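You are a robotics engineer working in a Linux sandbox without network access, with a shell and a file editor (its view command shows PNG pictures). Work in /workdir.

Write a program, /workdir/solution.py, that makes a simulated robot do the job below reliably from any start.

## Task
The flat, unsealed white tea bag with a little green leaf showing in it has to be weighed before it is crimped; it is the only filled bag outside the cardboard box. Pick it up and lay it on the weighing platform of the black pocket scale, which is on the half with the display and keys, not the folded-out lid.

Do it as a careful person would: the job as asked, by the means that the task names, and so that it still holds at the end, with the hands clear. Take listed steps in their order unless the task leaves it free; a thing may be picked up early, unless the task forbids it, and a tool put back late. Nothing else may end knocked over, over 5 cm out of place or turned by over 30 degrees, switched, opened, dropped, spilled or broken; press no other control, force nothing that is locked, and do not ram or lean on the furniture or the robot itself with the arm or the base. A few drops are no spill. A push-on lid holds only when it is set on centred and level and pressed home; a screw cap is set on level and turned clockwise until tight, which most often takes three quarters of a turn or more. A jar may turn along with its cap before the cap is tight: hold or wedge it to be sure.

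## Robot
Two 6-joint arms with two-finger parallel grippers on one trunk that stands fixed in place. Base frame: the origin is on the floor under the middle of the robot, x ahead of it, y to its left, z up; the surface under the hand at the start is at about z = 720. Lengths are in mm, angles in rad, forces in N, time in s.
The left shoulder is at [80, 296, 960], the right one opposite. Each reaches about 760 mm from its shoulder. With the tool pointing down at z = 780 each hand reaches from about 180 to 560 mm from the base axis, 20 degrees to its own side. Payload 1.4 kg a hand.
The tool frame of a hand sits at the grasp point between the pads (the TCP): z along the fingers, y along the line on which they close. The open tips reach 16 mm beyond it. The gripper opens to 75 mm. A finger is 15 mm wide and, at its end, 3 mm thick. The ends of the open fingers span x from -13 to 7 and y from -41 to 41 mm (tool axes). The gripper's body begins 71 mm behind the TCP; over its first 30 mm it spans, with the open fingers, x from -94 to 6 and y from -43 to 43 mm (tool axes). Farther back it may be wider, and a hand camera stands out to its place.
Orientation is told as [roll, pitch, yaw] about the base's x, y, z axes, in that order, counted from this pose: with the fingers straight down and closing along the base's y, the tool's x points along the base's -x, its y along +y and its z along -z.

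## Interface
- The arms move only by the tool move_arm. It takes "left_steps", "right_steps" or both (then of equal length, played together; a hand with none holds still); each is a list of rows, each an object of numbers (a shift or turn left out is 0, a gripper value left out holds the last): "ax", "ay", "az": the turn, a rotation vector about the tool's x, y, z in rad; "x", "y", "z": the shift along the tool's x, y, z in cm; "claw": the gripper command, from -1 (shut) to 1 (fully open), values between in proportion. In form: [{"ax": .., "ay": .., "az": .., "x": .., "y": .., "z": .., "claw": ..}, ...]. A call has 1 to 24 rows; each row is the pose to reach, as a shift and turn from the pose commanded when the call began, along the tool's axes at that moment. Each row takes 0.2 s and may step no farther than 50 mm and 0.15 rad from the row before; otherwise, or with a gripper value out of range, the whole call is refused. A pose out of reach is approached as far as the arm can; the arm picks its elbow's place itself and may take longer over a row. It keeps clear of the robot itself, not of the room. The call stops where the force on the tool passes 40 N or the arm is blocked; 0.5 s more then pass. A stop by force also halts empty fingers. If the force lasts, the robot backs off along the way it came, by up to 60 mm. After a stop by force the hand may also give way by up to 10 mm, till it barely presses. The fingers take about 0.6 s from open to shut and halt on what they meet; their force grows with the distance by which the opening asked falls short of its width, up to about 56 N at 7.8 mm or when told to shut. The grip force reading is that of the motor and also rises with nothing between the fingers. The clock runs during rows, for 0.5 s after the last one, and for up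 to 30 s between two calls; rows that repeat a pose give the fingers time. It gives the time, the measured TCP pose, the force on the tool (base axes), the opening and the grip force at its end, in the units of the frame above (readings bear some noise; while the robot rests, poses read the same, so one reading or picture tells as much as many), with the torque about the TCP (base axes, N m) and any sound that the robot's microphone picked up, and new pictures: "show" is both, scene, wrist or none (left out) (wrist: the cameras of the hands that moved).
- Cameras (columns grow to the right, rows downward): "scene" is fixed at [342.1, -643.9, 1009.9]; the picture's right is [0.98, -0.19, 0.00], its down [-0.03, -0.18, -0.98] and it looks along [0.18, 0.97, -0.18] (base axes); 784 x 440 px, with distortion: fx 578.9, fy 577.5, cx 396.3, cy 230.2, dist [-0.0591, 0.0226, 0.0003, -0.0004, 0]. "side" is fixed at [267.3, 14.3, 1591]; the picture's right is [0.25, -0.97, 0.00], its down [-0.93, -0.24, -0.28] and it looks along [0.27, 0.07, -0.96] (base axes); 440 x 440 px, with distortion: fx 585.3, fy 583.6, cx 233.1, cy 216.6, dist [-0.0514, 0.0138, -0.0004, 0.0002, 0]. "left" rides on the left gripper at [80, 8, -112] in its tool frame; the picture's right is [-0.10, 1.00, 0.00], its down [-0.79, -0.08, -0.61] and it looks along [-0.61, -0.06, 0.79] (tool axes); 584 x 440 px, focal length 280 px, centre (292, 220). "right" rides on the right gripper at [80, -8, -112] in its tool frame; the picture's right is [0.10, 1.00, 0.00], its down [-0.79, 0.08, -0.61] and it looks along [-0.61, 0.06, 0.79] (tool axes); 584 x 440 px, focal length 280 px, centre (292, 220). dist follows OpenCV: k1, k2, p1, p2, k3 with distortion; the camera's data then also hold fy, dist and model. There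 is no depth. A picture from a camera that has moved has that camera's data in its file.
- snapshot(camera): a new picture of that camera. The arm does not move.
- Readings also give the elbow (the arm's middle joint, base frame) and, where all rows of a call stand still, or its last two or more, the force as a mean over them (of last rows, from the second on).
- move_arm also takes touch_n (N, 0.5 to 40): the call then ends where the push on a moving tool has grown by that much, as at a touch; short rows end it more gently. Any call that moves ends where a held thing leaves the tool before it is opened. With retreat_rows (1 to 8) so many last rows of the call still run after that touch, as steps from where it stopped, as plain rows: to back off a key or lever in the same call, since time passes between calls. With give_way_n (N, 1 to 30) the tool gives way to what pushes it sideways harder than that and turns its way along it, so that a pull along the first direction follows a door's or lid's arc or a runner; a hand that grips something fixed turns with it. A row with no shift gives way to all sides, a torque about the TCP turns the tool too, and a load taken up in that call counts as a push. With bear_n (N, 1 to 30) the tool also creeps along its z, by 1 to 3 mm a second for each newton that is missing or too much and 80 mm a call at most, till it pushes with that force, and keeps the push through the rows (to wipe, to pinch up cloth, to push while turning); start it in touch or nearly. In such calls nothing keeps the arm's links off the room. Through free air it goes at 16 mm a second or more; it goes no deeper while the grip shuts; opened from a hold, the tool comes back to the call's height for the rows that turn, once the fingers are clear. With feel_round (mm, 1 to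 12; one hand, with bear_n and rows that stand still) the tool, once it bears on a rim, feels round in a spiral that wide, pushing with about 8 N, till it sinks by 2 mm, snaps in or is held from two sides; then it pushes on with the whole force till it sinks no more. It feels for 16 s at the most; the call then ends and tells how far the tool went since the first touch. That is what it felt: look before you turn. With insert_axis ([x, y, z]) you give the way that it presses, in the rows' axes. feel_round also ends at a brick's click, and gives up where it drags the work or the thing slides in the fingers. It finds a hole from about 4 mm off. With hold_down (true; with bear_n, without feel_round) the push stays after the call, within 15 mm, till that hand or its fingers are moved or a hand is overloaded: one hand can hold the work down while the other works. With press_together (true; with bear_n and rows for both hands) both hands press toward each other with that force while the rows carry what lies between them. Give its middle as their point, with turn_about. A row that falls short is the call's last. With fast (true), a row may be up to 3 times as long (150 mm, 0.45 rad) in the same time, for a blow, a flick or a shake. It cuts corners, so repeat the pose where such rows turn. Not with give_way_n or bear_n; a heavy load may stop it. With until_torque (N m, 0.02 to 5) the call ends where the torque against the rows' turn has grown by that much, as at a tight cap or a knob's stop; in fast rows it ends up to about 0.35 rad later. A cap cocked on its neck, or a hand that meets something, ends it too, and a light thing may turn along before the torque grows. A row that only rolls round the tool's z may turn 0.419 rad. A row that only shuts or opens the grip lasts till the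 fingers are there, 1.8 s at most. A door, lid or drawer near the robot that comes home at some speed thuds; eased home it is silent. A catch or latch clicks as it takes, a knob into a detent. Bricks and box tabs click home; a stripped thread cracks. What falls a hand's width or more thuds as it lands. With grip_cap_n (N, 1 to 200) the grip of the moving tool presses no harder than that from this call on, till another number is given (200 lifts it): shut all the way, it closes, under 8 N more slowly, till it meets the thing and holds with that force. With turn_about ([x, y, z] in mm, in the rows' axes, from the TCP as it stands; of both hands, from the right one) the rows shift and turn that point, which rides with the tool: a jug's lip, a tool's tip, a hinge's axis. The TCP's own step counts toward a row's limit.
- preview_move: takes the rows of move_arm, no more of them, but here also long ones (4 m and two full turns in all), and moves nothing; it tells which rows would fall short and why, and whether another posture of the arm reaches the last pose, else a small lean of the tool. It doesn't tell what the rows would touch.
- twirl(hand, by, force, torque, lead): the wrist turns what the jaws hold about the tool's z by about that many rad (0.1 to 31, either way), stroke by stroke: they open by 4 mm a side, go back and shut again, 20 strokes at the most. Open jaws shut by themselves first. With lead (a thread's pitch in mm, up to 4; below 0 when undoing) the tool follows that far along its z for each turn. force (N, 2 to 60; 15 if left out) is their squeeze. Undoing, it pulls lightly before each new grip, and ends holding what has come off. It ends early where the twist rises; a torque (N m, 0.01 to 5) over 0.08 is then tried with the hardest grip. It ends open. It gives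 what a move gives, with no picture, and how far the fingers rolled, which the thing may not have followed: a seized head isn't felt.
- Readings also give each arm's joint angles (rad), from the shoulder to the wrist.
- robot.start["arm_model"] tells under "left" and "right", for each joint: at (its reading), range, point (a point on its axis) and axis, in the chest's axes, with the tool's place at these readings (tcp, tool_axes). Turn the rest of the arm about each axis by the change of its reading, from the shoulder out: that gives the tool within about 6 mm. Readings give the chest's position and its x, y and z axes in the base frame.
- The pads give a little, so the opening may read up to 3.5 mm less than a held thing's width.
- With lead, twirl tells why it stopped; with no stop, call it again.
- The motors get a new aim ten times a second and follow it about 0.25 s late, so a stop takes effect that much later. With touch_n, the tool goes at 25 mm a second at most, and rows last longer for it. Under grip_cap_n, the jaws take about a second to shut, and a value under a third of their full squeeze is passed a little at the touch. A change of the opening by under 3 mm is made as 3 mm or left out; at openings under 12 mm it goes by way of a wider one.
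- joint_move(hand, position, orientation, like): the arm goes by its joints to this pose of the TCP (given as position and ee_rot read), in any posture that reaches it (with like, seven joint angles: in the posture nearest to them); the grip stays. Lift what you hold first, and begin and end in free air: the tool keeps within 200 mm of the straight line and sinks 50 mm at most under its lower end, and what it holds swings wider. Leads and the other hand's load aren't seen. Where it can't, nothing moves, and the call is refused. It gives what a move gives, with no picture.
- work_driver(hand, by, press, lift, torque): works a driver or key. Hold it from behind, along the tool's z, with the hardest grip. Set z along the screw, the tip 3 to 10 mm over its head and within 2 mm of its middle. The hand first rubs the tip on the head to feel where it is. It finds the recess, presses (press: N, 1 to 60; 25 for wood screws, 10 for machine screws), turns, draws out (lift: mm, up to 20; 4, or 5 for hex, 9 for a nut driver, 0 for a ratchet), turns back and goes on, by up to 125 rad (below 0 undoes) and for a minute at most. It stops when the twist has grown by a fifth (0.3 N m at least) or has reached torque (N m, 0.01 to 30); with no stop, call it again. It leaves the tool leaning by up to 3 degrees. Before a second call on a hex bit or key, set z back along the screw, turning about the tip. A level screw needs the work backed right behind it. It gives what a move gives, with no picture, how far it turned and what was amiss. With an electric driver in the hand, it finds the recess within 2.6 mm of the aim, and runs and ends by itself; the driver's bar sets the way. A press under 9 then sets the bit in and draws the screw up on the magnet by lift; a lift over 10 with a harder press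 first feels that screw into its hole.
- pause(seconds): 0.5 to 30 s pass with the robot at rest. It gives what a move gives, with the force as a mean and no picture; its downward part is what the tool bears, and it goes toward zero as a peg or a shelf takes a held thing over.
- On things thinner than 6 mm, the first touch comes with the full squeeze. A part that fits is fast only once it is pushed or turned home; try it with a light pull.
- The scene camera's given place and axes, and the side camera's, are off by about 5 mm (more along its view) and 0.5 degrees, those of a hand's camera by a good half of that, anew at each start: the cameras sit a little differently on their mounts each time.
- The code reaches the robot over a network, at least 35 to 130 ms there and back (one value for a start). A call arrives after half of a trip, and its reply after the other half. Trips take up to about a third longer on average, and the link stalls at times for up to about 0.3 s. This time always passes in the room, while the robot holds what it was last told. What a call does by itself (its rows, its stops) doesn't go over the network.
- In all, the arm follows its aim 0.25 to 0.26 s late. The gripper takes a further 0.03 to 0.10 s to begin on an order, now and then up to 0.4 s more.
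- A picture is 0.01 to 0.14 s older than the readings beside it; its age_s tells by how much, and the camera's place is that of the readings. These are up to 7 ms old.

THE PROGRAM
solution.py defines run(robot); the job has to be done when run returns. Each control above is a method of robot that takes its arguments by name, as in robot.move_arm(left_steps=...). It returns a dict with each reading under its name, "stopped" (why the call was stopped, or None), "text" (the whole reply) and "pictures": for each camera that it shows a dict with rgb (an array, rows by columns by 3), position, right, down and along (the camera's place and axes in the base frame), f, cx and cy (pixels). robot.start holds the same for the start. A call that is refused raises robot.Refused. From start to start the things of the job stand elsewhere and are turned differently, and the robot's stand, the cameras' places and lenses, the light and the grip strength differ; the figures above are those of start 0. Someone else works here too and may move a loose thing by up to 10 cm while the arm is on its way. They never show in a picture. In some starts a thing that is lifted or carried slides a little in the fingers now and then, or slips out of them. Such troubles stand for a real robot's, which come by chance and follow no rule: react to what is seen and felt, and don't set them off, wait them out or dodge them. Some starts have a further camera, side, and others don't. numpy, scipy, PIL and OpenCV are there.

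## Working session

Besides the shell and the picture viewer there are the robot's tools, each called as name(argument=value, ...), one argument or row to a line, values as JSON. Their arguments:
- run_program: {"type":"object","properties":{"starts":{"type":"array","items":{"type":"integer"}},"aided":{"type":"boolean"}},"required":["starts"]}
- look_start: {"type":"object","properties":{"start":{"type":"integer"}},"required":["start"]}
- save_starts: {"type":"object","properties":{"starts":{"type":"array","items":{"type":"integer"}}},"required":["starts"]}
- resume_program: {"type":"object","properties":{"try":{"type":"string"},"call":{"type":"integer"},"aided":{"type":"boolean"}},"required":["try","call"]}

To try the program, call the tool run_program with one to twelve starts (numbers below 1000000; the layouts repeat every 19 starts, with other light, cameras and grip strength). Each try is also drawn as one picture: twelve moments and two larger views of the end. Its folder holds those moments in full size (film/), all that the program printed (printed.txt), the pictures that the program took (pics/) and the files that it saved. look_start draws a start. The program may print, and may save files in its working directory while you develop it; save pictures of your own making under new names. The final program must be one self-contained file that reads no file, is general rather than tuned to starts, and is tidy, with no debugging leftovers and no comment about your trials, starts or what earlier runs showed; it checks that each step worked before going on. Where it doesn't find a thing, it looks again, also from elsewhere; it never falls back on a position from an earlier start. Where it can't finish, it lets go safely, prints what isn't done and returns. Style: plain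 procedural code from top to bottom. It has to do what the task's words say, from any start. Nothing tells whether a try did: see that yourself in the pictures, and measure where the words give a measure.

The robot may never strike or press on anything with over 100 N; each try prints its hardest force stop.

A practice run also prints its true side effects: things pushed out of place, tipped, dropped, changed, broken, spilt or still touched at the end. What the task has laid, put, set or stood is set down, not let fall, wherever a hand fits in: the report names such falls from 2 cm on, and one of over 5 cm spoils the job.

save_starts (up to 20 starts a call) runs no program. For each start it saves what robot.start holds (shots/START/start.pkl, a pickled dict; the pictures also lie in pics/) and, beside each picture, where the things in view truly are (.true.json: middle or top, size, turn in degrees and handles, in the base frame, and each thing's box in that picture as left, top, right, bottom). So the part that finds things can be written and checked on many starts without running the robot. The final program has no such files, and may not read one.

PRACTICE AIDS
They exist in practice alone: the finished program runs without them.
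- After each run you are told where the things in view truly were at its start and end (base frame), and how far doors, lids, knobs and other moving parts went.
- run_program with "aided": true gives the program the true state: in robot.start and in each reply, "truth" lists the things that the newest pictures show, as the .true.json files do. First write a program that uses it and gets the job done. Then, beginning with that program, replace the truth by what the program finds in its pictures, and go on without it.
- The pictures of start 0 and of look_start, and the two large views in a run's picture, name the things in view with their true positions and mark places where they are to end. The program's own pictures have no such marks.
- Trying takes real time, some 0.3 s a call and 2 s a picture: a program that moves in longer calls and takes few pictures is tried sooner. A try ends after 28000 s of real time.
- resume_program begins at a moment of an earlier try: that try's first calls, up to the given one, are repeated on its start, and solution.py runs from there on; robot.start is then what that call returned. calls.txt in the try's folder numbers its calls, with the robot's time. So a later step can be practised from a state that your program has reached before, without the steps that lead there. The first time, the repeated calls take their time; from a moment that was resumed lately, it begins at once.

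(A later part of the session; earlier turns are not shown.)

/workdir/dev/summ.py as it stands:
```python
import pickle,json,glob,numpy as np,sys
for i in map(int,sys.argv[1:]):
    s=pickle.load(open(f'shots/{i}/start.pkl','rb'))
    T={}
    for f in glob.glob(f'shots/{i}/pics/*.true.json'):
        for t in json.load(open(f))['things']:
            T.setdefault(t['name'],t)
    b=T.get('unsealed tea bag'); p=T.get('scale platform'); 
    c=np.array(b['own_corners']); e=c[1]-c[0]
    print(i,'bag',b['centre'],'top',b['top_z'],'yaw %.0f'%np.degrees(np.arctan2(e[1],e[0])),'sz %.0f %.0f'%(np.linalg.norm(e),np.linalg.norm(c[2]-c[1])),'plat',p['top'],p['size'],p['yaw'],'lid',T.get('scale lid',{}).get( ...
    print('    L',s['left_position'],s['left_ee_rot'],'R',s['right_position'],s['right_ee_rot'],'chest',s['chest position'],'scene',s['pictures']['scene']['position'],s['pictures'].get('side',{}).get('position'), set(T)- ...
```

View /workdir/dev/m_scene1.png

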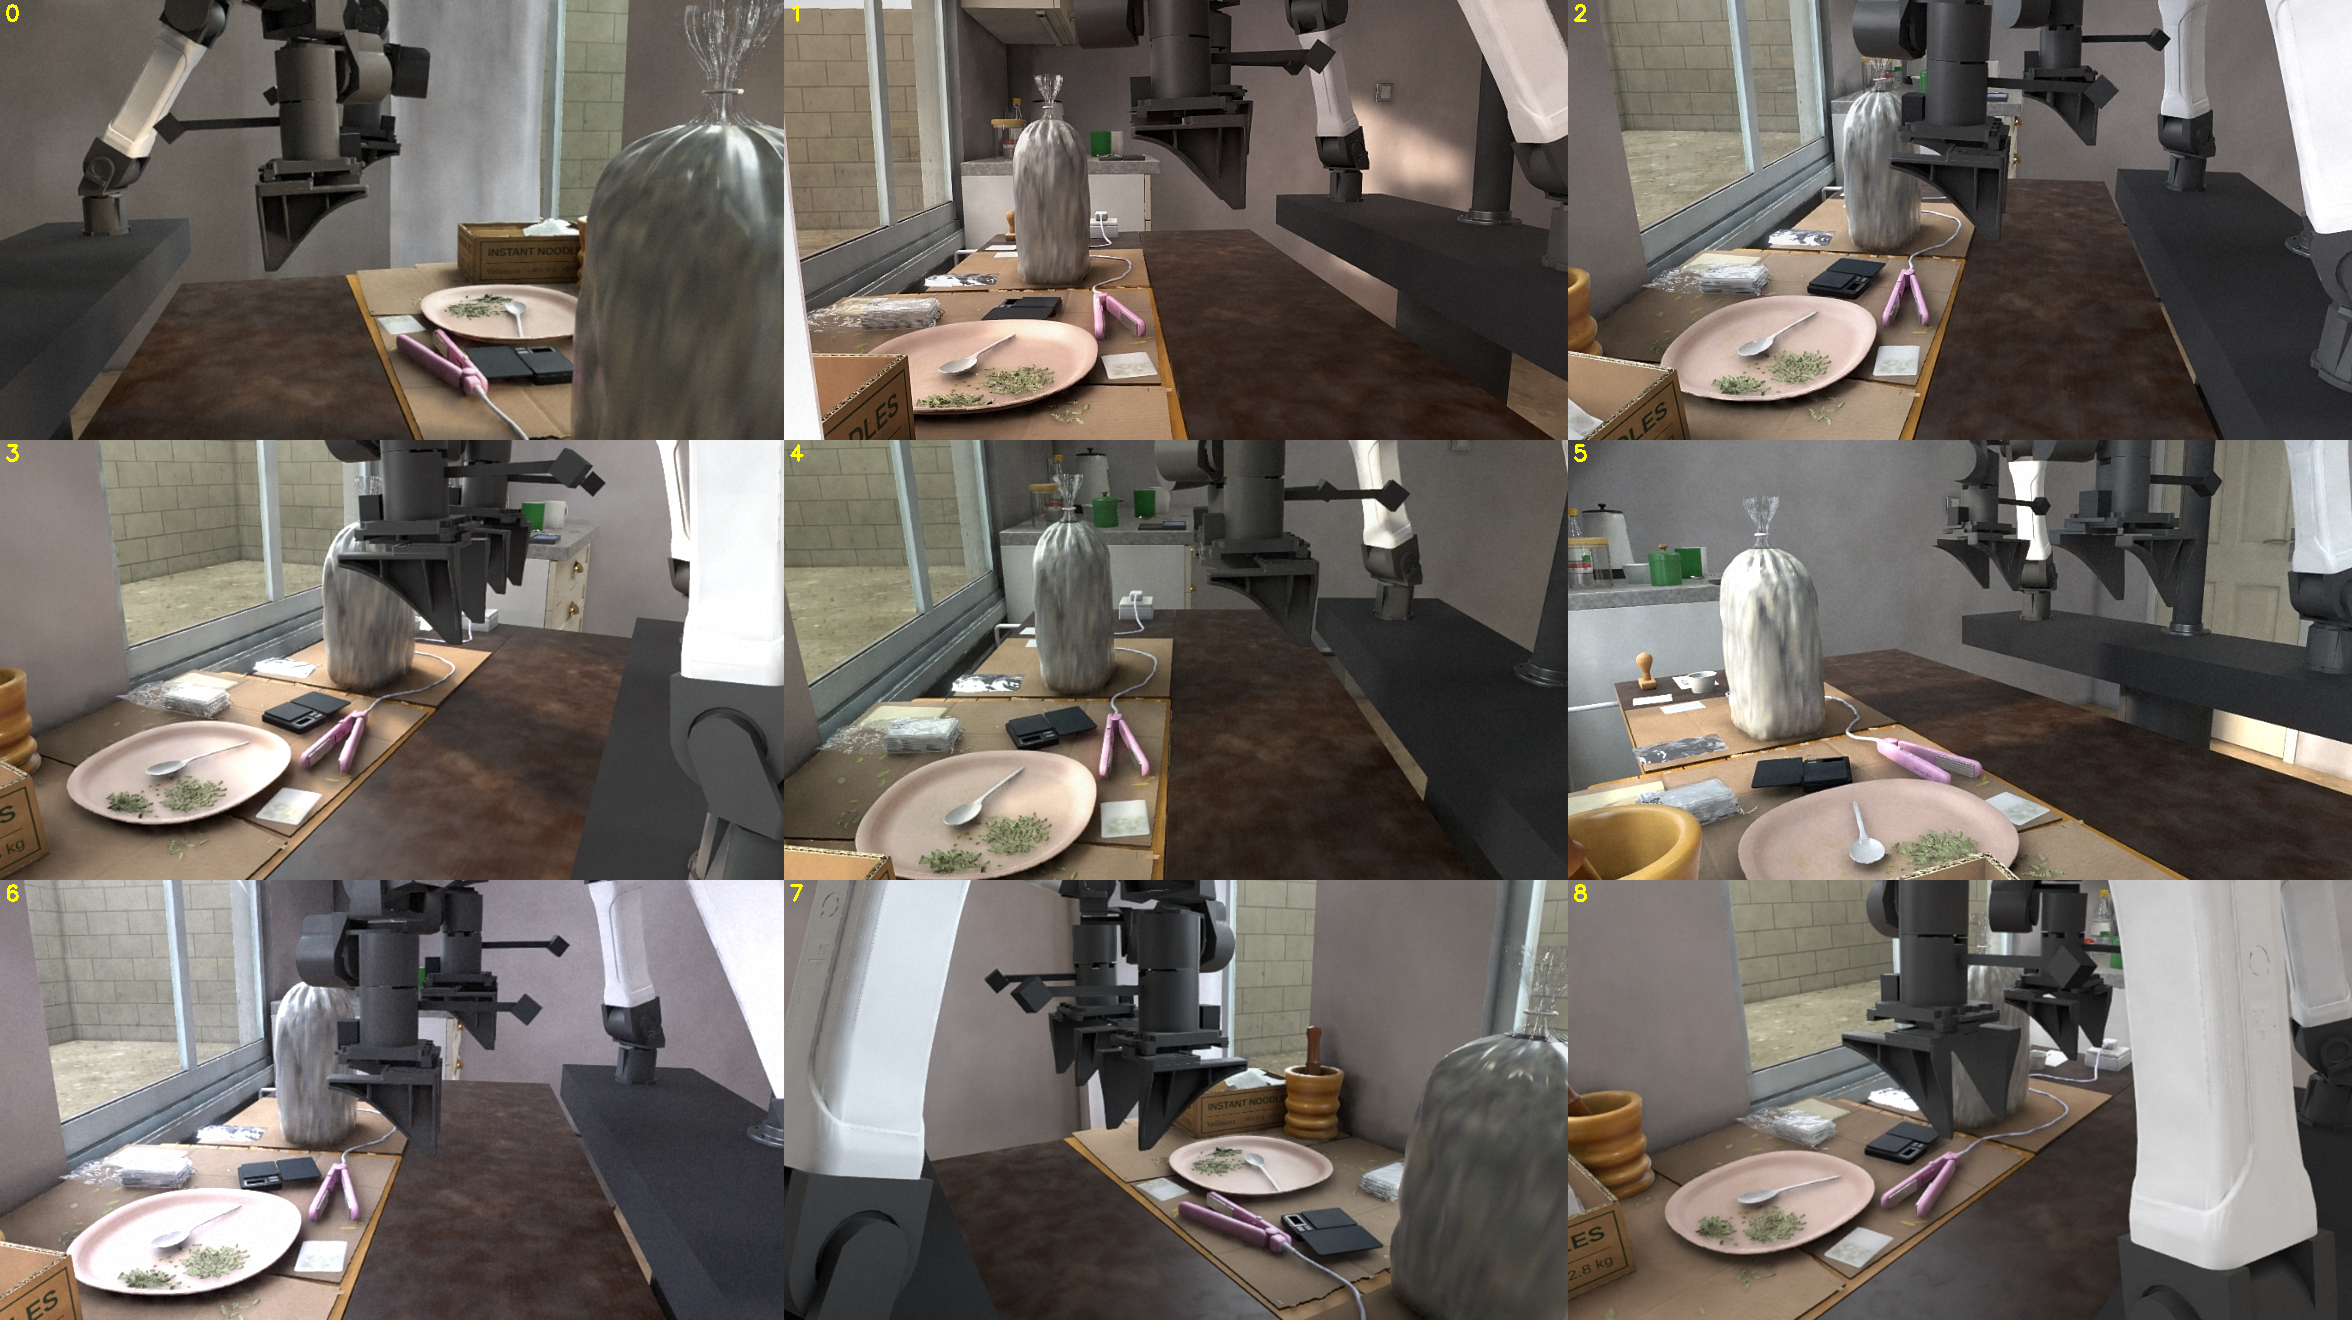

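```bash
cd /workdir; sed -i "s/T\['plastic plate'\]\['centre'\]/T.get('plastic plate',{}).get('centre')/" dev/summ.py; python3 dev/summ.py $(seq 12 18); cat shots/*/pics/*.true.json | python3 -c "
import sys,json,re
d=json.JSONDecoder(); s=sys.stdin.read(); i=0; seen={}
while i<len(s):
    o,j=d.raw_decode(s,i); i=j
    while i<len(s) and s[i].isspace(): i+=1
    for t in o['things']: seen.setdefault(t['name'],t)
for k in ['leaf sack','crimping iron cord']: print(seen[k])
print(list(seen))
"
python3 - <<'E'
import pickle,cv2
s=pickle.load(open('/workdir/shots/0/start.pkl','rb'))
cv2.imwrite('/workdir/dev/a.png',cv2.resize(s['pictures']['left']['rgb'][:,:,::-1],None,fx=2,fy=2,interpolation=cv2.INTER_CUBIC))
E
```

```text
12 bag [549.0, 113.0, 725.0] top 728.0 yaw -173 sz 54 71 plat [673.0, -91.0, 740.0] [52.0, 58.0] -30.0 lid [717.0, -132.0, 739.0] plate None iron [582.0, -62.0, 735.0] 93.0
    L [309.1, 128.5, 979.7] [0.002, -0.008, -0.002] R [357.7, -166.1, 922.2] [0.009, -0.004, 0.0] chest [-0.1, 0.0, 960.0] scene [ 189.3  593.6 1092.7] [ 297.2 -113.9 1562.9] {'crimping iron cord', 'leaf sack'}
13 bag [499.0, 113.0, 725.0] top 728.0 yaw -173 sz 54 71 plat [644.0, -99.0, 740.0] [52.0, 58.0] -180.0 lid [585.0, -86.0, 739.0] plate [665.0, 110.0, 734.0] iron [532.0, -62.0, 735.0] 93.0
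    L [314.3, 114.6, 995.1] [0.005, -0.007, -0.003] R [312.4, -117.9, 993.0] [0.0, -0.005, 0.003] chest [-0.0, 0.1, 960.1] scene [ 860.4  583.9 1021.7] [ 449.6 -106.3 1953.5] {'dry stalk', 'leaf sack'}
14 bag [499.0, 113.0, 725.0] top 728.0 yaw -173 sz 54 71 plat [657.0, -120.0, 740.0] [52.0, 58.0] -171.0 lid [597.0, -116.0, 739.0] plate [665.0, 110.0, 734.0] iron [532.0, -62.0, 735.0] 93.0
    L [306.1, 135.3, 989.8] [0.003, -0.004, -0.003] R [294.2, -157.7, 1010.8] [0.012, -0.004, -0.002] chest [0.0, -0.1, 960.0] scene [ 106.5  939.6 1257.5] [ 404.6  224.1 1577.6] {'leaf sack'}
15 bag [499.0, 113.0, 725.0] top 728.0 yaw -173 sz 54 71 plat [604.0, -73.0, 740.0] [52.0, 58.0] -8.0 lid [660.0, -94.0, 739.0] plate [665.0, 110.0, 734.0] iron [532.0, -62.0, 735.0] 93.0
    L [353.8, 174.8, 945.9] [0.004, -0.003, -0.003] R [311.3, -120.0, 950.2] [0.009, -0.002, -0.002] chest [-0.0, -0.1, 959.9] scene [  33.9  600.7 1017.8] [ 504.   190.4 1576.9] {'leaf sack'}
16 bag [499.0, 163.0, 725.0] top 728.0 yaw -173 sz 54 71 plat [657.0, -54.0, 740.0] [52.0, 58.0] -129.0 lid [609.0, -92.0, 739.0] plate [665.0, 160.0, 734.0] iron [532.0, -12.0, 735.0] 93.0
    L [304.4, 137.7, 978.9] [0.003, -0.004, -0.005] R [316.5, -102.6, 961.4] [0.009, 0.002, 0.002] chest [0.0, 0.1, 960.0] scene [ 176.8  693.7 1016.7] [ 452.5 -206.6 1578.9] {'leaf sack'}
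17 bag [499.0, 113.0, 725.0] top 728.0 yaw -173 sz 54 71 plat [645.0, -88.0, 740.0] [52.0, 58.0] -43.0 lid [679.0, -138.0, 739.0] plate None iron [532.0, -62.0, 735.0] 93.0
    L [258.4, 90.0, 1013.0] [0.002, -0.005, -0.004] R [304.7, -135.0, 980.0] [0.009, 0.0, 0.0] chest [-0.1, -0.1, 960.1] scene [ 24.7 556.1 999.4] [ 426.1  203.6 1577. ] {'leaf sack'}
18 bag [499.0, 113.0, 725.0] top 728.0 yaw -173 sz 54 71 plat [639.0, -88.0, 740.0] [52.0, 58.0] -50.0 lid None plate [665.0, 110.0, 734.0] iron [532.0, -62.0, 735.0] 93.0
    L [372.9, 130.9, 925.5] [0.004, -0.007, -0.006] R [295.9, -153.2, 971.2] [0.005, 0.002, -0.002] chest [-0.1, 0.1, 960.0] scene [ 149.4  626.7 1041.9] [ 549.4 -172.2 1585.5] {'leaf sack'}
{'name': 'leaf sack', 'centre': [627.0, -307.0, 908.0], 'size': [204.0, 128.0, 370.0], 'yaw': -90.0, 'tilt': 0, 'foot_top_z': [723.0, 1093.0], 'box': [0, 264, 57, 379]}
{'name': 'crimping iron cord', 'centre': [602.0, -490.0, 729.0], 'corners': [[600.0, -775.0, 776.0], [586.0, -158.0, 735.0], [586.0, -158.0, 735.0], [600.0, -775.0, 776.0]], 'top_z': 778.0, 'box': [0, 253, 136, 277]}
['unsealed tea bag', 'scale platform', 'crimping iron jaw', 'dried leaf', 'crimping iron switch', 'mini crimping iron', 'scale lid', 'plastic plate', 'scale tare key', 'scale power key', 'plastic spoon', 'pocket scale', 'leaf sack', 'crimping iron cord', 'dry stalk']
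```

View /workdir/dev/a.png

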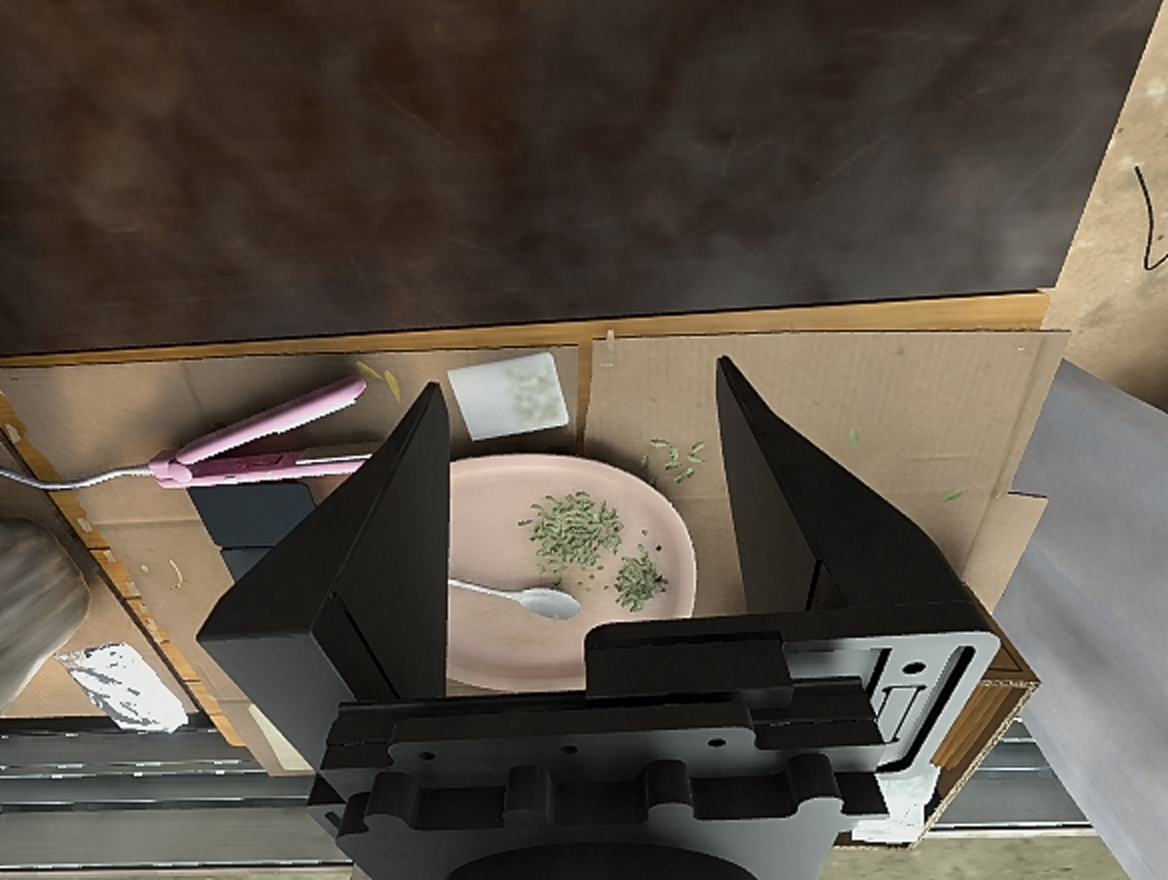

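```bash
cd /workdir; cat > dev/kin.py <<'E'
import pickle,numpy as np
from scipy.spatial.transform import Rotation as Rot
from scipy.optimize import least_squares
s=pickle.load(open('/workdir/shots/0/start.pkl','rb'))
AM=s['arm_model']; CH=np.array([0,0,960.])
R0=np.diag([-1.,1,-1])
def fk(h,q,pts=False):
    m=AM[h]; R=np.eye(3); t=np.zeros(3); P=[]
    for i in range(7):
        a=np.array(m['axis'][i]); p=np.array(m['point'][i])
        P.append(R@p+t+CH)
        if not a.any(): continue
        Ri=Rot.from_rotvec(a/np.linalg.norm(a)*(q[i]-m['at'][i])).as_matrix()
        t=t+R@(p-Ri@p); R=R@Ri
    out=R@np.array(m['tcp'])+t+CH, R@np.array(m['tool_axes']).T
    return (*out,P) if pts else out
def ik(h,p,R,q0=None):
    m=AM[h]; idx=[0,1,3,4,5,6]; rg=np.array(m['range'])[idx]
    def full(x): q=np.zeros(7); q[idx]=x; return q
    def f(x):
        pp,RR=fk(h,full(x)); return np.r_[pp-p,200*Rot.from_matrix(RR@R.T).as_rotvec()]
    r=least_squares(f,np.array(m['at'] if q0 is None else q0)[idx],bounds=(rg[:,0],rg[:,1]))
    return full(r.x),np.linalg.norm(r.fun)
def ori(az,tilt,roll=0):
    return Rot.from_euler('z',az,degrees=True).as_matrix()@Rot.from_euler('y',-tilt,degrees=True).as_matrix()@R0@Rot.from_euler('z',roll,degrees=True).as_matrix()
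if __name__=='__main__':
    np.set_printoptions(precision=2,suppress=True)
    for h,p in [('right',(499,163,735)),('right',(499,113,735)),('right',(549,113,735)),('right',(673,-91,755)),('right',(657,-54,755)),('right',(596,-82,755)),('left',(499,163,735)),('left',(549,113,735)),('left',(657,-120,755)),('left',(648,-29,755))]:
        b=np.array([60,300 if h=='left' else -300]); d=np.array(p[:2])-b; az0=np.degrees(np.arctan2(d[1],d[0]))
        out=[]
        for da in (-60,-45,-30,-15,0,15,30,45,60):
            for tilt in range(0,80,2):
                q,e=ik(h,np.array(p),ori(az0+da,tilt))
                if e<0.5: break
            out.append(tilt)
        print(h,p,'az %.0f r %.0f'%(az0,np.linalg.norm(d)),out)
    for tilt in (26,30,35,40,45):
        print(tilt,ik('right',np.array((499,163,735)),ori(46,tilt)))
E
python3 dev/kin.py
```

```text
right (499, 163, 735) az 47 r 638 [72, 48, 40, 36, 36, 36, 40, 48, 72]
right (499, 113, 735) az 43 r 603 [46, 34, 30, 28, 28, 28, 30, 34, 46]
right (549, 113, 735) az 40 r 640 [72, 48, 40, 38, 36, 38, 40, 48, 72]
right (673, -91, 755) az 19 r 648 [76, 52, 42, 40, 38, 40, 42, 52, 76]
right (657, -54, 755) az 22 r 646 [74, 50, 42, 38, 38, 38, 42, 50, 74]
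right (596, -82, 755) az 22 r 579 [32, 26, 24, 22, 22, 22, 24, 26, 32]
left (499, 163, 735) az -17 r 460 [0, 0, 0, 0, 0, 0, 0, 0, 0]
left (549, 113, 735) az -21 r 524 [6, 8, 8, 8, 8, 8, 8, 8, 6]
left (657, -120, 755) az -35 r 730 [78, 78, 78, 68, 64, 68, 78, 78, 78]
left (648, -29, 755) az -29 r 674 [78, 64, 52, 46, 46, 46, 52, 64, 78]
26 (array([0.81, 1.56, 0.  , 0.24, 0.8 , 1.57, 0.01]), np.float64(23.50070343534799))
30 (array([0.81, 1.57, 0.  , 0.24, 0.76, 1.58, 0.01]), np.float64(13.012061579673352))
35 (array([0.81, 1.57, 0.  , 0.25, 0.71, 1.58, 0.01]), np.float64(5.592317077746926e-11))
40 (array([0.81, 1.33, 0.  , 0.78, 0.33, 1.58, 0.01]), np.float64(2.179674653181908e-12))
45 (array([0.81, 1.25, 0.  , 1.  , 0.11, 1.58, 0.01]), np.float64(2.646653731814726e-13))
```

```bash
cd /workdir; cat > dev/lib0.py <<'E'
import numpy as np, cv2, pickle
from scipy.spatial.transform import Rotation as Rot
np.set_printoptions(precision=2,suppress=True,linewidth=200)
R0=np.diag([-1.,1,-1])
def ori(az,tilt,roll=0):
    return Rot.from_euler('z',az,degrees=True).as_matrix()@Rot.from_euler('y',-tilt,degrees=True).as_matrix()@R0@Rot.from_euler('z',roll,degrees=True).as_matrix()
def pose(r,h): return np.array(r[h+'_position'],float), Rot.from_euler('xyz',r[h+'_ee_rot']).as_matrix()@R0
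CMD={}; LOG=[]
def init(robot):
    for h in ('left','right'): CMD[h]=pose(robot.start,h)
    LOG.append(('start',robot.start))
def rows_to(h,p,R,step=30,astep=0.1,n=None):
    p0,Rc=CMD[h]
    d=Rc.T@(np.array(p)-p0); w=Rot.from_matrix(Rc.T@R).as_rotvec()
    n=n or int(max(1,np.ceil(np.linalg.norm(d)/step),np.ceil(np.linalg.norm(w)/astep)))
    return [dict(zip(('x','y','z','ax','ay','az'),map(float,np.r_[d/10,w]*(k+1)/n))) for k in range(n)]
def go(robot,h,p,R,claw=None,step=30,hold=1,tag='',**kw):
    rows=rows_to(h,p,R,step)
    rows+= [dict(rows[-1]) for _ in range(hold)]
    if claw is not None:
        for r in rows: r['claw']=claw
    r=robot.move_arm(**{h+'_steps':rows},**kw)
    CMD[h]=(np.array(p,float),R)
    pm,Rm=pose(r,h)
    print(tag,h,'t',r['clock'],'cmd',np.array(p),'err',pm-p,'roterr',np.degrees(Rot.from_matrix(Rm@R.T).as_rotvec()),'F',r[h+'_wrist_force'],'w',r[h+'_grip_width'],r[h+'_grip_force'],'stop',r['stopped'])
    LOG.append((tag,r))
    b=thing(r,'unsealed tea bag')
    if b: print('      bag',{k:v for k,v in b.items() if k not in('name','box','corners')})
    return r
def thing(r,name):
    t=r.get('truth')
    if not t: return None
    if isinstance(t,dict): t=t.get('things',t)
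    for x in t:
        if x['name']==name: return x
def dump(): pickle.dump(LOG,open('log.pkl','wb'))
E
cat > dev/e1.py <<'E'
def run(robot):
    init(robot)
    print(type(robot.start['truth']), [m for m in dir(robot) if not m.startswith('_')])
    b=np.array(thing(robot.start,'unsealed tea bag')['centre'])
    # left: observer
    go(robot,'left',[430,330,860],ori(-60,0),tag='obs',show='wrist')
    az=np.degrees(np.arctan2(b[1]+300,b[0]-60)); R=ori(az,42)
    f=R[:,2]*16+R[:,0]*5
    go(robot,'right',b+[-40,-40,120],R,claw=0.0,tag='above',show='both')
    r=go(robot,'right',b-f+[0,0,40],R,tag='near',show='both')
    print(r['text'])
    for dz in (25,15,10,5,0,-5,-10):
        r=go(robot,'right',b-f+[0,0,dz],R,tag='dz%d'%dz,show='both' if dz in(10,-10) else 'none',hold=2)
    LOG.append(('L',robot.snapshot(camera='left')))
    print(LOG[-1][1].keys())
    r=go(robot,'right',b-f+[0,0,dz],R,claw=-1,tag='shut',show='both',hold=4)
    LOG.append(('L',robot.snapshot(camera='left')))
    r=go(robot,'right',b-f+[0,0,60],R,tag='lift',show='both',step=10)
    LOG.append(('L',robot.snapshot(camera='left')))
    dump()
E
cat dev/lib0.py dev/e1.py > solution.py
```

```text
(no output)
```

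run_program(
  starts=[0],
  aided=true,
)

```text
start 0: the program ran to its end; ended at 21 s after 15 calls; force stops 0; side effects: none; picture: runs/002_start0/film.png
truly, at the start (base frame, mm): unsealed tea bag middle [499.0, 163.0, 725.0], its own corners [[521.0, 203.0, 726.0], [467.0, 196.0, 726.0], [477.0, 126.0, 725.0], [531.0, 134.0, 725.0]], 100% lying open; scale platform top [636.0, -46.0, 740.0], turned 178.0 degrees; crimping iron jaw middle [501.0, 7.0, 735.0], turned to 16.0 degrees (shut 16.0, open 0.0); dried leaf middle [486.0, 88.0, 724.0], turned 8.0 degrees; crimping iron switch middle [538.0, -31.0, 747.0], slid to 7.0 (shut 0.0, open 7.0); dried leaf middle [474.0, 76.0, 724.0], turned 45.0 degrees; mini crimping iron middle [532.0, -12.0, 735.0], turned 93.0 degrees; scale lid middle [577.0, -30.0, 739.0], turned to 179.5 degrees (shut 0.0, open 180.0); dried leaf middle [545.0, 398.0, 724.0], turned 15.0 degrees; plastic plate middle [665.0, 160.0, 734.0], turned -90.0 degrees; scale tare key middle [620.0, -8.0, 737.0], slid to -0.0 (shut 0.0, open 2.0); scale power key middle [621.0, 3.0, 737.0], slid to -0.0 (shut 0.0, open 2.0); plastic spoon middle [669.0, 126.0, 730.0], turned 71.0 degrees; dried leaf middle [621.0, 404.0, 724.0], turned -28.0 degrees; pocket scale middle [638.0, -33.0, 732.0], turned 178.0 degrees; dried leaf middle [601.0, 478.0, 724.0], turned -55.0 degrees
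truly, at the end (base frame, mm): unsealed tea bag middle [492.0, 170.0, 725.0], its own corners [[515.0, 208.0, 726.0], [461.0, 203.0, 725.0], [467.0, 134.0, 725.0], [522.0, 139.0, 725.0]], 100% lying open; scale platform top [636.0, -46.0, 740.0], turned 178.0 degrees; dried leaf middle [486.0, 88.0, 724.0], turned 8.0 degrees; dried leaf middle [474.0, 76.0, 724.0], turned 45.0 degrees; crimping iron jaw middle [501.0, 7.0, 735.0], turned to 16.0 degrees (shut 16.0, open 0.0); mini crimping iron middle [532.0, -12.0, 735.0], turned 93.0 degrees; dried leaf middle [552.0, 344.0, 724.0], turned -15.0 degrees; plastic plate middle [665.0, 160.0, 734.0], turned -90.0 degrees; dried leaf middle [545.0, 398.0, 724.0], turned 15.0 degrees; plastic spoon middle [669.0, 126.0, 730.0], turned 71.0 degrees; crimping iron switch middle [538.0, -31.0, 747.0], slid to 7.0 (shut 0.0, open 7.0); scale power key middle [621.0, 3.0, 737.0], slid to -0.0 (shut 0.0, open 2.0); scale lid middle [577.0, -30.0, 739.0], turned to 179.5 degrees (shut 0.0, open 180.0); scale tare key middle [620.0, -8.0, 737.0], slid to -0.0 (shut 0.0, open 2.0); dried leaf middle [621.0, 404.0, 724.0], turned -28.0 degrees; pocket scale middle [638.0, -33.0, 732.0], turned 178.0 degrees
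truly, parts that move: crimping iron jaw turns from 16 (shut) to 0 (open) degrees: 16 at the start, 16 to 16 on the way, 16 at the end; crimping iron switch slides from 0 (shut) to 7 (open) mm: 7 at the start, 7 to 7 on the way, 7 at the end; scale lid turns from 0 (shut) to 180 (open) degrees: 179.5 at the start, 179.5 to 179.5 on the way, 179.5 at the end; scale tare key slides from 0 (shut) to 2 (open) mm: -0 at the start, -0 to -0 on the way, -0 at the end; scale power key slides from 0 (shut) to 2 (open) mm: -0 at the start, -0 to -0 on the way, -0 at the end
g {'centre': [499.0, 163.0, 725.0], 'top_z': 728.0, 'own_corners': [[521.0, 203.0, 726.0], [467.0, 196.0, 726.0], [477.0, 126.0, 725.0], [531.0, 134.0, 725.0]], 'lies_open': 1.0}
dz10 right t 10.9 cmd [494.19 157.93 750.24] err [0.11 1.77 7.86] roterr [ 0.14 -0.19 -0.15] F [-2.4, -1.9, 1.6] w 38.1 0.2 stop None
      bag {'centre': [499.0, 163.0, 725.0], 'top_z': 728.0, 'own_corners': [[521.0, 203.0, 726.0], [467.0, 196.0, 726.0], [477.0, 126.0, 725.0], [531.0, 134.0, 725.0]], 'lies_open': 1.0}
dz5 right t 12.1 cmd [494.19 157.93 745.24] err [-0.79  0.97  5.66] roterr [-0.1  -0.02 -0.19] F [-2.9, -2.7, 1.6] w 38.1 0.0 stop None
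      bag {'centre': [499.0, 163.0, 725.0], 'top_z': 728.0, 'own_corners': [[521.0, 203.0, 726.0], [467.0, 196.0, 726.0], [477.0, 126.0, 725.0], [531.0, 134.0, 725.0]], 'lies_open': 1.0}
dz0 right t 13.3 cmd [494.19 157.93 740.24] err [-0.59  1.47  5.76] roterr [-0.1  -0.02 -0.19] F [-5.4, -5.5, 1.8] w 38.1 0.0 stop None
      bag {'centre': [499.0, 163.0, 725.0], 'top_z': 728.0, 'own_corners': [[521.0, 203.0, 726.0], [467.0, 196.0, 726.0], [477.0, 126.0, 725.0], [531.0, 134.0, 725.0]], 'lies_open': 1.0}
dz-5 right t 15.0 cmd [494.19 157.93 735.24] err [-0.99  1.17  5.26] roterr [-0.18  0.06 -0.19] F [-3.0, -3.3, 1.1] w 37.0 0.0 stop None
      bag {'centre': [499.0, 163.0, 725.0], 'top_z': 728.0, 'own_corners': [[521.0, 203.0, 726.0], [467.0, 196.0, 725.0], [477.0, 126.0, 725.0], [531.0, 134.0, 725.0]], 'lies_open': 1.0}
dz-10 right t 16.1 cmd [494.19 157.93 730.24] err [0.41 2.27 9.06] roterr [ 0.02 -0.14 -0.19] F [-3.9, -4.9, 2.2] w 37.0 0.1 stop None
      bag {'centre': [500.0, 165.0, 725.0], 'top_z': 728.0, 'own_corners': [[522.0, 204.0, 726.0], [468.0, 197.0, 725.0], [478.0, 128.0, 725.0], [532.0, 135.0, 725.0]], 'lies_open': 1.0}
dict_keys(['stopped', 'text', 'taken', 'truth', 'pictures'])
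shut right t 18.6 cmd [494.19 157.93 730.24] err [1.81 3.57 8.46] roterr [ 0.58 -0.55 -0.23] F [-1.6, -1.4, 1.3] w 0.0 43.0 stop None
      bag {'centre': [494.0, 172.0, 725.0], 'top_z': 727.0, 'own_corners': [[517.0, 211.0, 726.0], [462.0, 205.0, 725.0], [470.0, 136.0, 725.0], [525.0, 142.0, 725.0]], 'lies_open': 1.0}
lift right t 20.9 cmd [494.19 157.93 800.24] err [ -3.49  -3.33 -13.64] roterr [-0.68  0.53 -0.31] F [0.1, 1.0, -2.9] w 0.0 43.3 stop None
      bag {'centre': [492.0, 170.0, 725.0], 'top_z': 728.0, 'own_corners': [[515.0, 208.0, 726.0], [461.0, 203.0, 725.0], [467.0, 134.0, 725.0], [522.0, 139.0, 725.0]], 'lies_open': 1.0}
```

```bash
cd /workdir; ls runs/002_start0 runs/002_start0/*/; cut -c1-260 runs/002_start0/printed.txt | head -60; cat runs/002_start0/calls.txt | cut -c1-200
```

```text
runs/002_start0:
calls.txt
film
film.png
log.pkl
pics
printed.txt
solution.py

runs/002_start0/film/:
00_0s.png
01_6s.png
02_6s.png
03_7s.png
04_11s.png
05_11s.png
06_16s.png
07_16s.png
08_19s.png
09_21s.png
10_21s.png
11_21s.png

runs/002_start0/pics/:
000_left.json
000_left.png
000_right.json
000_right.png
000_scene.json
000_scene.png
000_side.json
000_side.png
001_left.json
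001_left.png
002_right.json
002_right.png
002_scene.json
002_scene.png
003_right.json
003_right.png
003_scene.json
003_scene.png
006_right.json
006_right.png
006_scene.json
006_scene.png
010_right.json
010_right.png
010_scene.json
010_scene.png
011_left.json
011_left.png
012_right.json
012_right.png
012_scene.json
012_scene.png
013_left.json
013_left.png
014_right.json
014_right.png
014_scene.json
014_scene.png
015_left.json
015_left.png
<class 'list'> ['Refused', 'start']
obs left t 3.0 cmd [430 330 860] err [ 0.5 -0.8  3.7] roterr [-0.03 -0.28 -0.1 ] F [-4.8, -1.0, 0.0] w 75.0 0.0 stop None
      bag {'centre': [499.0, 163.0, 725.0], 'top_z': 728.0, 'own_corners': [[521.0, 203.0, 726.0], [467.0, 196.0, 726.0], [477.0, 126.0, 725.0], [531.0, 134.0, 725.0]], 'lies_open': 1.0}
above right t 6.0 cmd [459. 123. 845.] err [-1.9 -2.2  3.1] roterr [-0.41  0.15 -0.5 ] F [-6.3, -8.6, 1.0] w 38.1 0.1 stop None
      bag {'centre': [499.0, 163.0, 725.0], 'top_z': 728.0, 'own_corners': [[521.0, 203.0, 726.0], [467.0, 196.0, 726.0], [477.0, 126.0, 725.0], [531.0, 134.0, 725.0]], 'lies_open': 1.0}
near right t 7.4 cmd [494.19 157.93 780.24] err [0.31 1.77 8.06] roterr [ 0.35 -0.45 -0.31] F [-7.3, -6.3, 0.8] w 38.1 0.0 stop None
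      bag {'centre': [499.0, 163.0, 725.0], 'top_z': 728.0, 'own_corners': [[521.0, 203.0, 726.0], [467.0, 196.0, 726.0], [477.0, 126.0, 725.0], [531.0, 134.0, 725.0]], 'lies_open': 1.0}
clock: 7.4
left_position: [430.6, 329.3, 863.7]
left_ee_rot: [0.004, -0.003, -1.049]
left_wrist_force: [-3.4, 0.1, 1.0]
left_ft_torque: [-0.03, -0.01, 0.05]
left_grip_width: 75.0
left_grip_force: 0.0
left_joint angles: [0.021, 0.529, 0.0, 1.62, 0.986, 1.569, -1.026]
left_elbow: [213.1, 297.0, 1188.0]
right_position: [494.5, 159.7, 788.3]
right_ee_rot: [-0.002, -0.743, 0.808]
right_wrist_force: [-7.3, -6.3, 0.8]
right_ft_torque: [0.03, -0.03, -0.07]
right_grip_width: 38.1
right_grip_force: 0.0
right_joint angles: [0.815, 1.15, 0.0, 0.956, 0.293, 1.578, 0.005]
right_elbow: [239.1, -110.2, 1068.2]
right joints allow a turn about the tool's z of: [2.094, -2.094]
chest position: [-0.1, -0.1, 960.0]
chest axes: [[1.0, 0.0, 0.0], [0.0, 1.0, 0.0], [0.0, 0.0, 1.0]]
dz25 right t 8.6 cmd [494.19 157.93 765.24] err [ 0.31  2.57 11.46] roterr [ 0.35 -0.45 -0.31] F [-0.4, 0.3, 1.2] w 38.1 0.0 stop None
      bag {'centre': [499.0, 163.0, 725.0], 'top_z': 728.0, 'own_corners': [[521.0, 203.0, 726.0], [467.0, 196.0, 726.0], [477.0, 126.0, 725.0], [531.0, 134.0, 725.0]], 'lies_open': 1.0}
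dz15 right t 9.7 cmd [494.19 157.93 755.24] err [-0.39  1.47  6.76] roterr [-0.06 -0.06 -0.19] F [-3.1, -1.3, 2.2] w 38.1 0.0 stop None
      bag {'centre': [499.0, 163.0, 725.0], 'top_z': 728.0, 'own_corners': [[521.0, 203.0, 726.0], [467.0, 196.0, 726.0], [477.0, 126.0, 725.0], [531.0, 134.0, 725.0]], 'lies_open': 1.0}
dz10 right t 10.9 cmd [494.19 157.93 750.24] err [0.11 1.77 7.86] roterr [ 0.14 -0.19 -0.15] F [-2.4, -1.9, 1.6] w 38.1 0.2 stop None
      bag {'centre': [499.0, 163.0, 725.0], 'top_z': 728.0, 'own_corners': [[521.0, 203.0, 726.0], [467.0, 196.0, 726.0], [477.0, 126.0, 725.0], [531.0, 134.0, 725.0]], 'lies_open': 1.0}
dz5 right t 12.1 cmd [494.19 157.93 745.24] err [-0.79  0.97  5.66] roterr [-0.1  -0.02 -0.19] F [-2.9, -2.7, 1.6] w 38.1 0.0 stop None
      bag {'centre': [499.0, 163.0, 725.0], 'top_z': 728.0, 'own_corners': [[521.0, 203.0, 726.0], [467.0, 196.0, 726.0], [477.0, 126.0, 725.0], [531.0, 134.0, 725.0]], 'lies_open': 1.0}
dz0 right t 13.3 cmd [494.19 157.93 740.24] err [-0.59  1.47  5.76] roterr [-0.1  -0.02 -0.19] F [-5.4, -5.5, 1.8] w 38.1 0.0 stop None
      bag {'centre': [499.0, 163.0, 725.0], 'top_z': 728.0, 'own_corners': [[521.0, 203.0, 726.0], [467.0, 196.0, 726.0], [477.0, 126.0, 725.0], [531.0, 134.0, 725.0]], 'lies_open': 1.0}
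dz-5 right t 15.0 cmd [494.19 157.93 735.24] err [-0.99  1.17  5.26] roterr [-0.18  0.06 -0.19] F [-3.0, -3.3, 1.1] w 37.0 0.0 stop None
      bag {'centre': [499.0, 163.0, 725.0], 'top_z': 728.0, 'own_corners': [[521.0, 203.0, 726.0], [467.0, 196.0, 725.0], [477.0, 126.0, 725.0], [531.0, 134.0, 725.0]], 'lies_open': 1.0}
dz-10 right t 16.1 cmd [494.19 157.93 730.24] err [0.41 2.27 9.06] roterr [ 0.02 -0.14 -0.19] F [-3.9, -4.9, 2.2] w 37.0 0.1 stop None
      bag {'centre': [500.0, 165.0, 725.0], 'top_z': 728.0, 'own_corners': [[522.0, 204.0, 726.0], [468.0, 197.0, 725.0], [478.0, 128.0, 725.0], [532.0, 135.0, 725.0]], 'lies_open': 1.0}
dict_keys(['stopped', 'text', 'taken', 'truth', 'pictures'])
shut right t 18.6 cmd [494.19 157.93 730.24] err [1.81 3.57 8.46] roterr [ 0.58 -0.55 -0.23] F [-1.6, -1.4, 1.3] w 0.0 43.0 stop None
      bag {'centre': [494.0, 172.0, 725.0], 'top_z': 727.0, 'own_corners': [[517.0, 211.0, 726.0], [462.0, 205.0, 725.0], [470.0, 136.0, 725.0], [525.0, 142.0, 725.0]], 'lies_open': 1.0}
lift right t 20.9 cmd [494.19 157.93 800.24] err [ -3.49  -3.33 -13.64] roterr [-0.68  0.53 -0.31] F [0.1, 1.0, -2.9] w 0.0 43.3 stop None
      bag {'centre': [492.0, 170.0, 725.0], 'top_z': 728.0, 'own_corners': [[515.0, 208.0, 726.0], [461.0, 203.0, 725.0], [467.0, 134.0, 725.0], [522.0, 139.0, 725.0]], 'lies_open': 1.0}
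1 3.0 s move_arm
2 6.0 s move_arm
3 7.4 s move_arm
4 8.6 s move_arm
5 9.7 s move_arm
6 10.9 s move_arm
7 12.1 s move_arm
8 13.3 s move_arm
9 15.0 s move_arm
10 16.1 s move_arm
11 16.2 s snapshot
12 18.6 s move_arm
13 18.7 s snapshot
14 20.9 s move_arm
15 21.0 s snapshot
```

View /workdir/runs/002_start0/film.png

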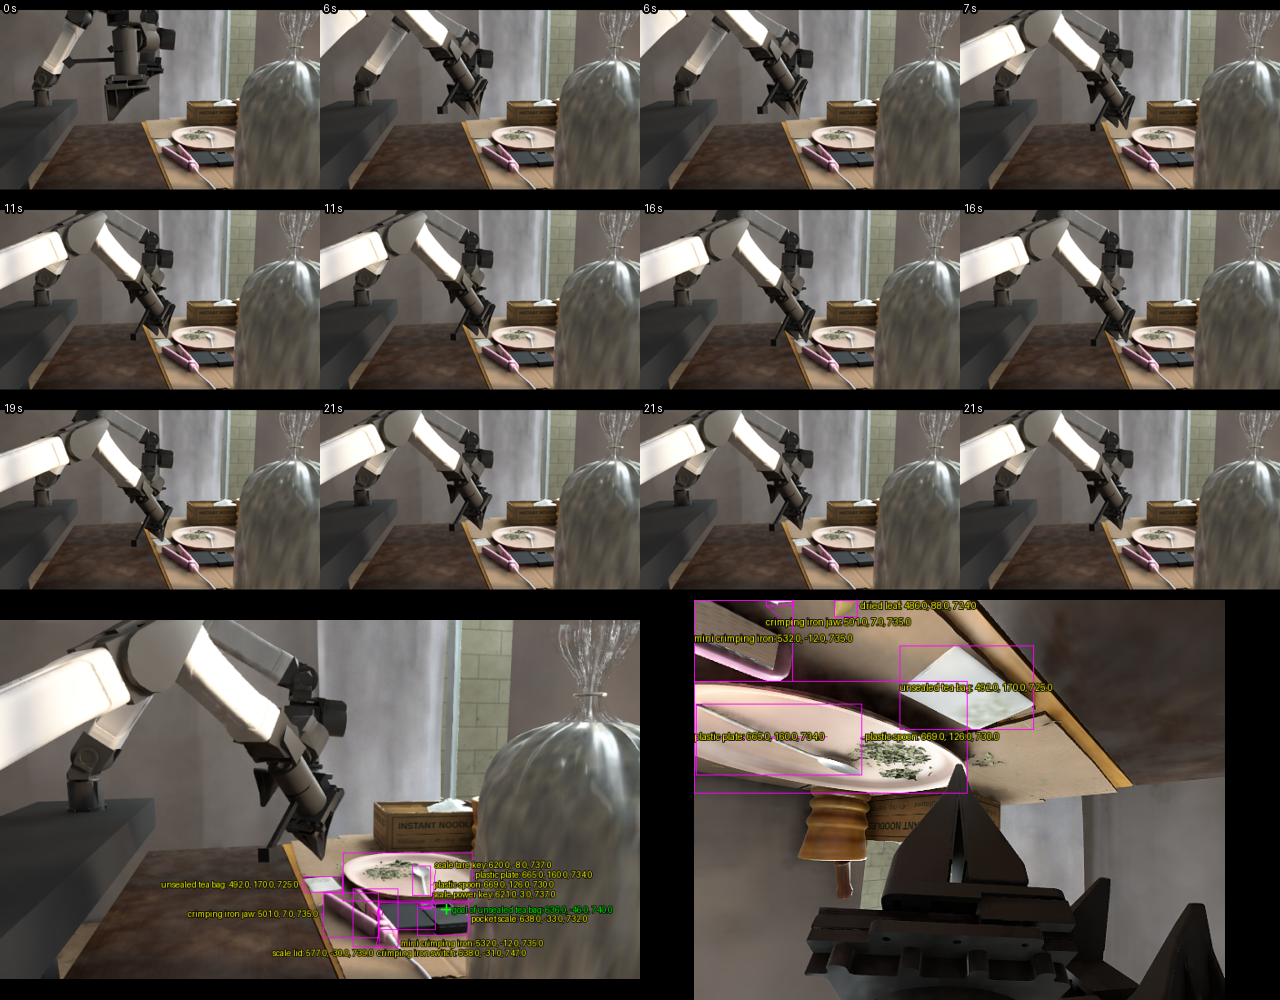

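```bash
cd /workdir; cat > dev/tile.py <<'E'
import sys,cv2,numpy as np
# usage: tile.py out ncols scale files...
out=sys.argv[1]; n=int(sys.argv[2]); sc=float(sys.argv[3]); ims=[]
for f in sys.argv[4:]:
    im=cv2.imread(f)
    if f.endswith(('left.png','right.png')): im=im[::-1,::-1].copy()
    im=cv2.resize(im,None,fx=sc,fy=sc,interpolation=cv2.INTER_CUBIC if sc>1 else cv2.INTER_AREA)
    cv2.putText(im,'/'.join(f.split('/')[-3::2])[:-4],(5,16),0,0.5,(0,255,255),1); ims.append(im)
H=max(i.shape[0] for i in ims); W=max(i.shape[1] for i in ims)
ims=[np.pad(i,((0,H-i.shape[0]),(0,W-i.shape[1]),(0,0))) for i in ims]
while len(ims)%n: ims.append(ims[0]*0)
cv2.imwrite(out,np.vstack([np.hstack(ims[k:k+n]) for k in range(0,len(ims),n)]))
E
P=runs/002_start0/pics; python3 dev/tile.py dev/a.png 3 1 $P/002_right.png $P/006_right.png $P/010_right.png $P/012_right.png $P/011_left.png $P/013_left.png
```

```text
(no output)
```

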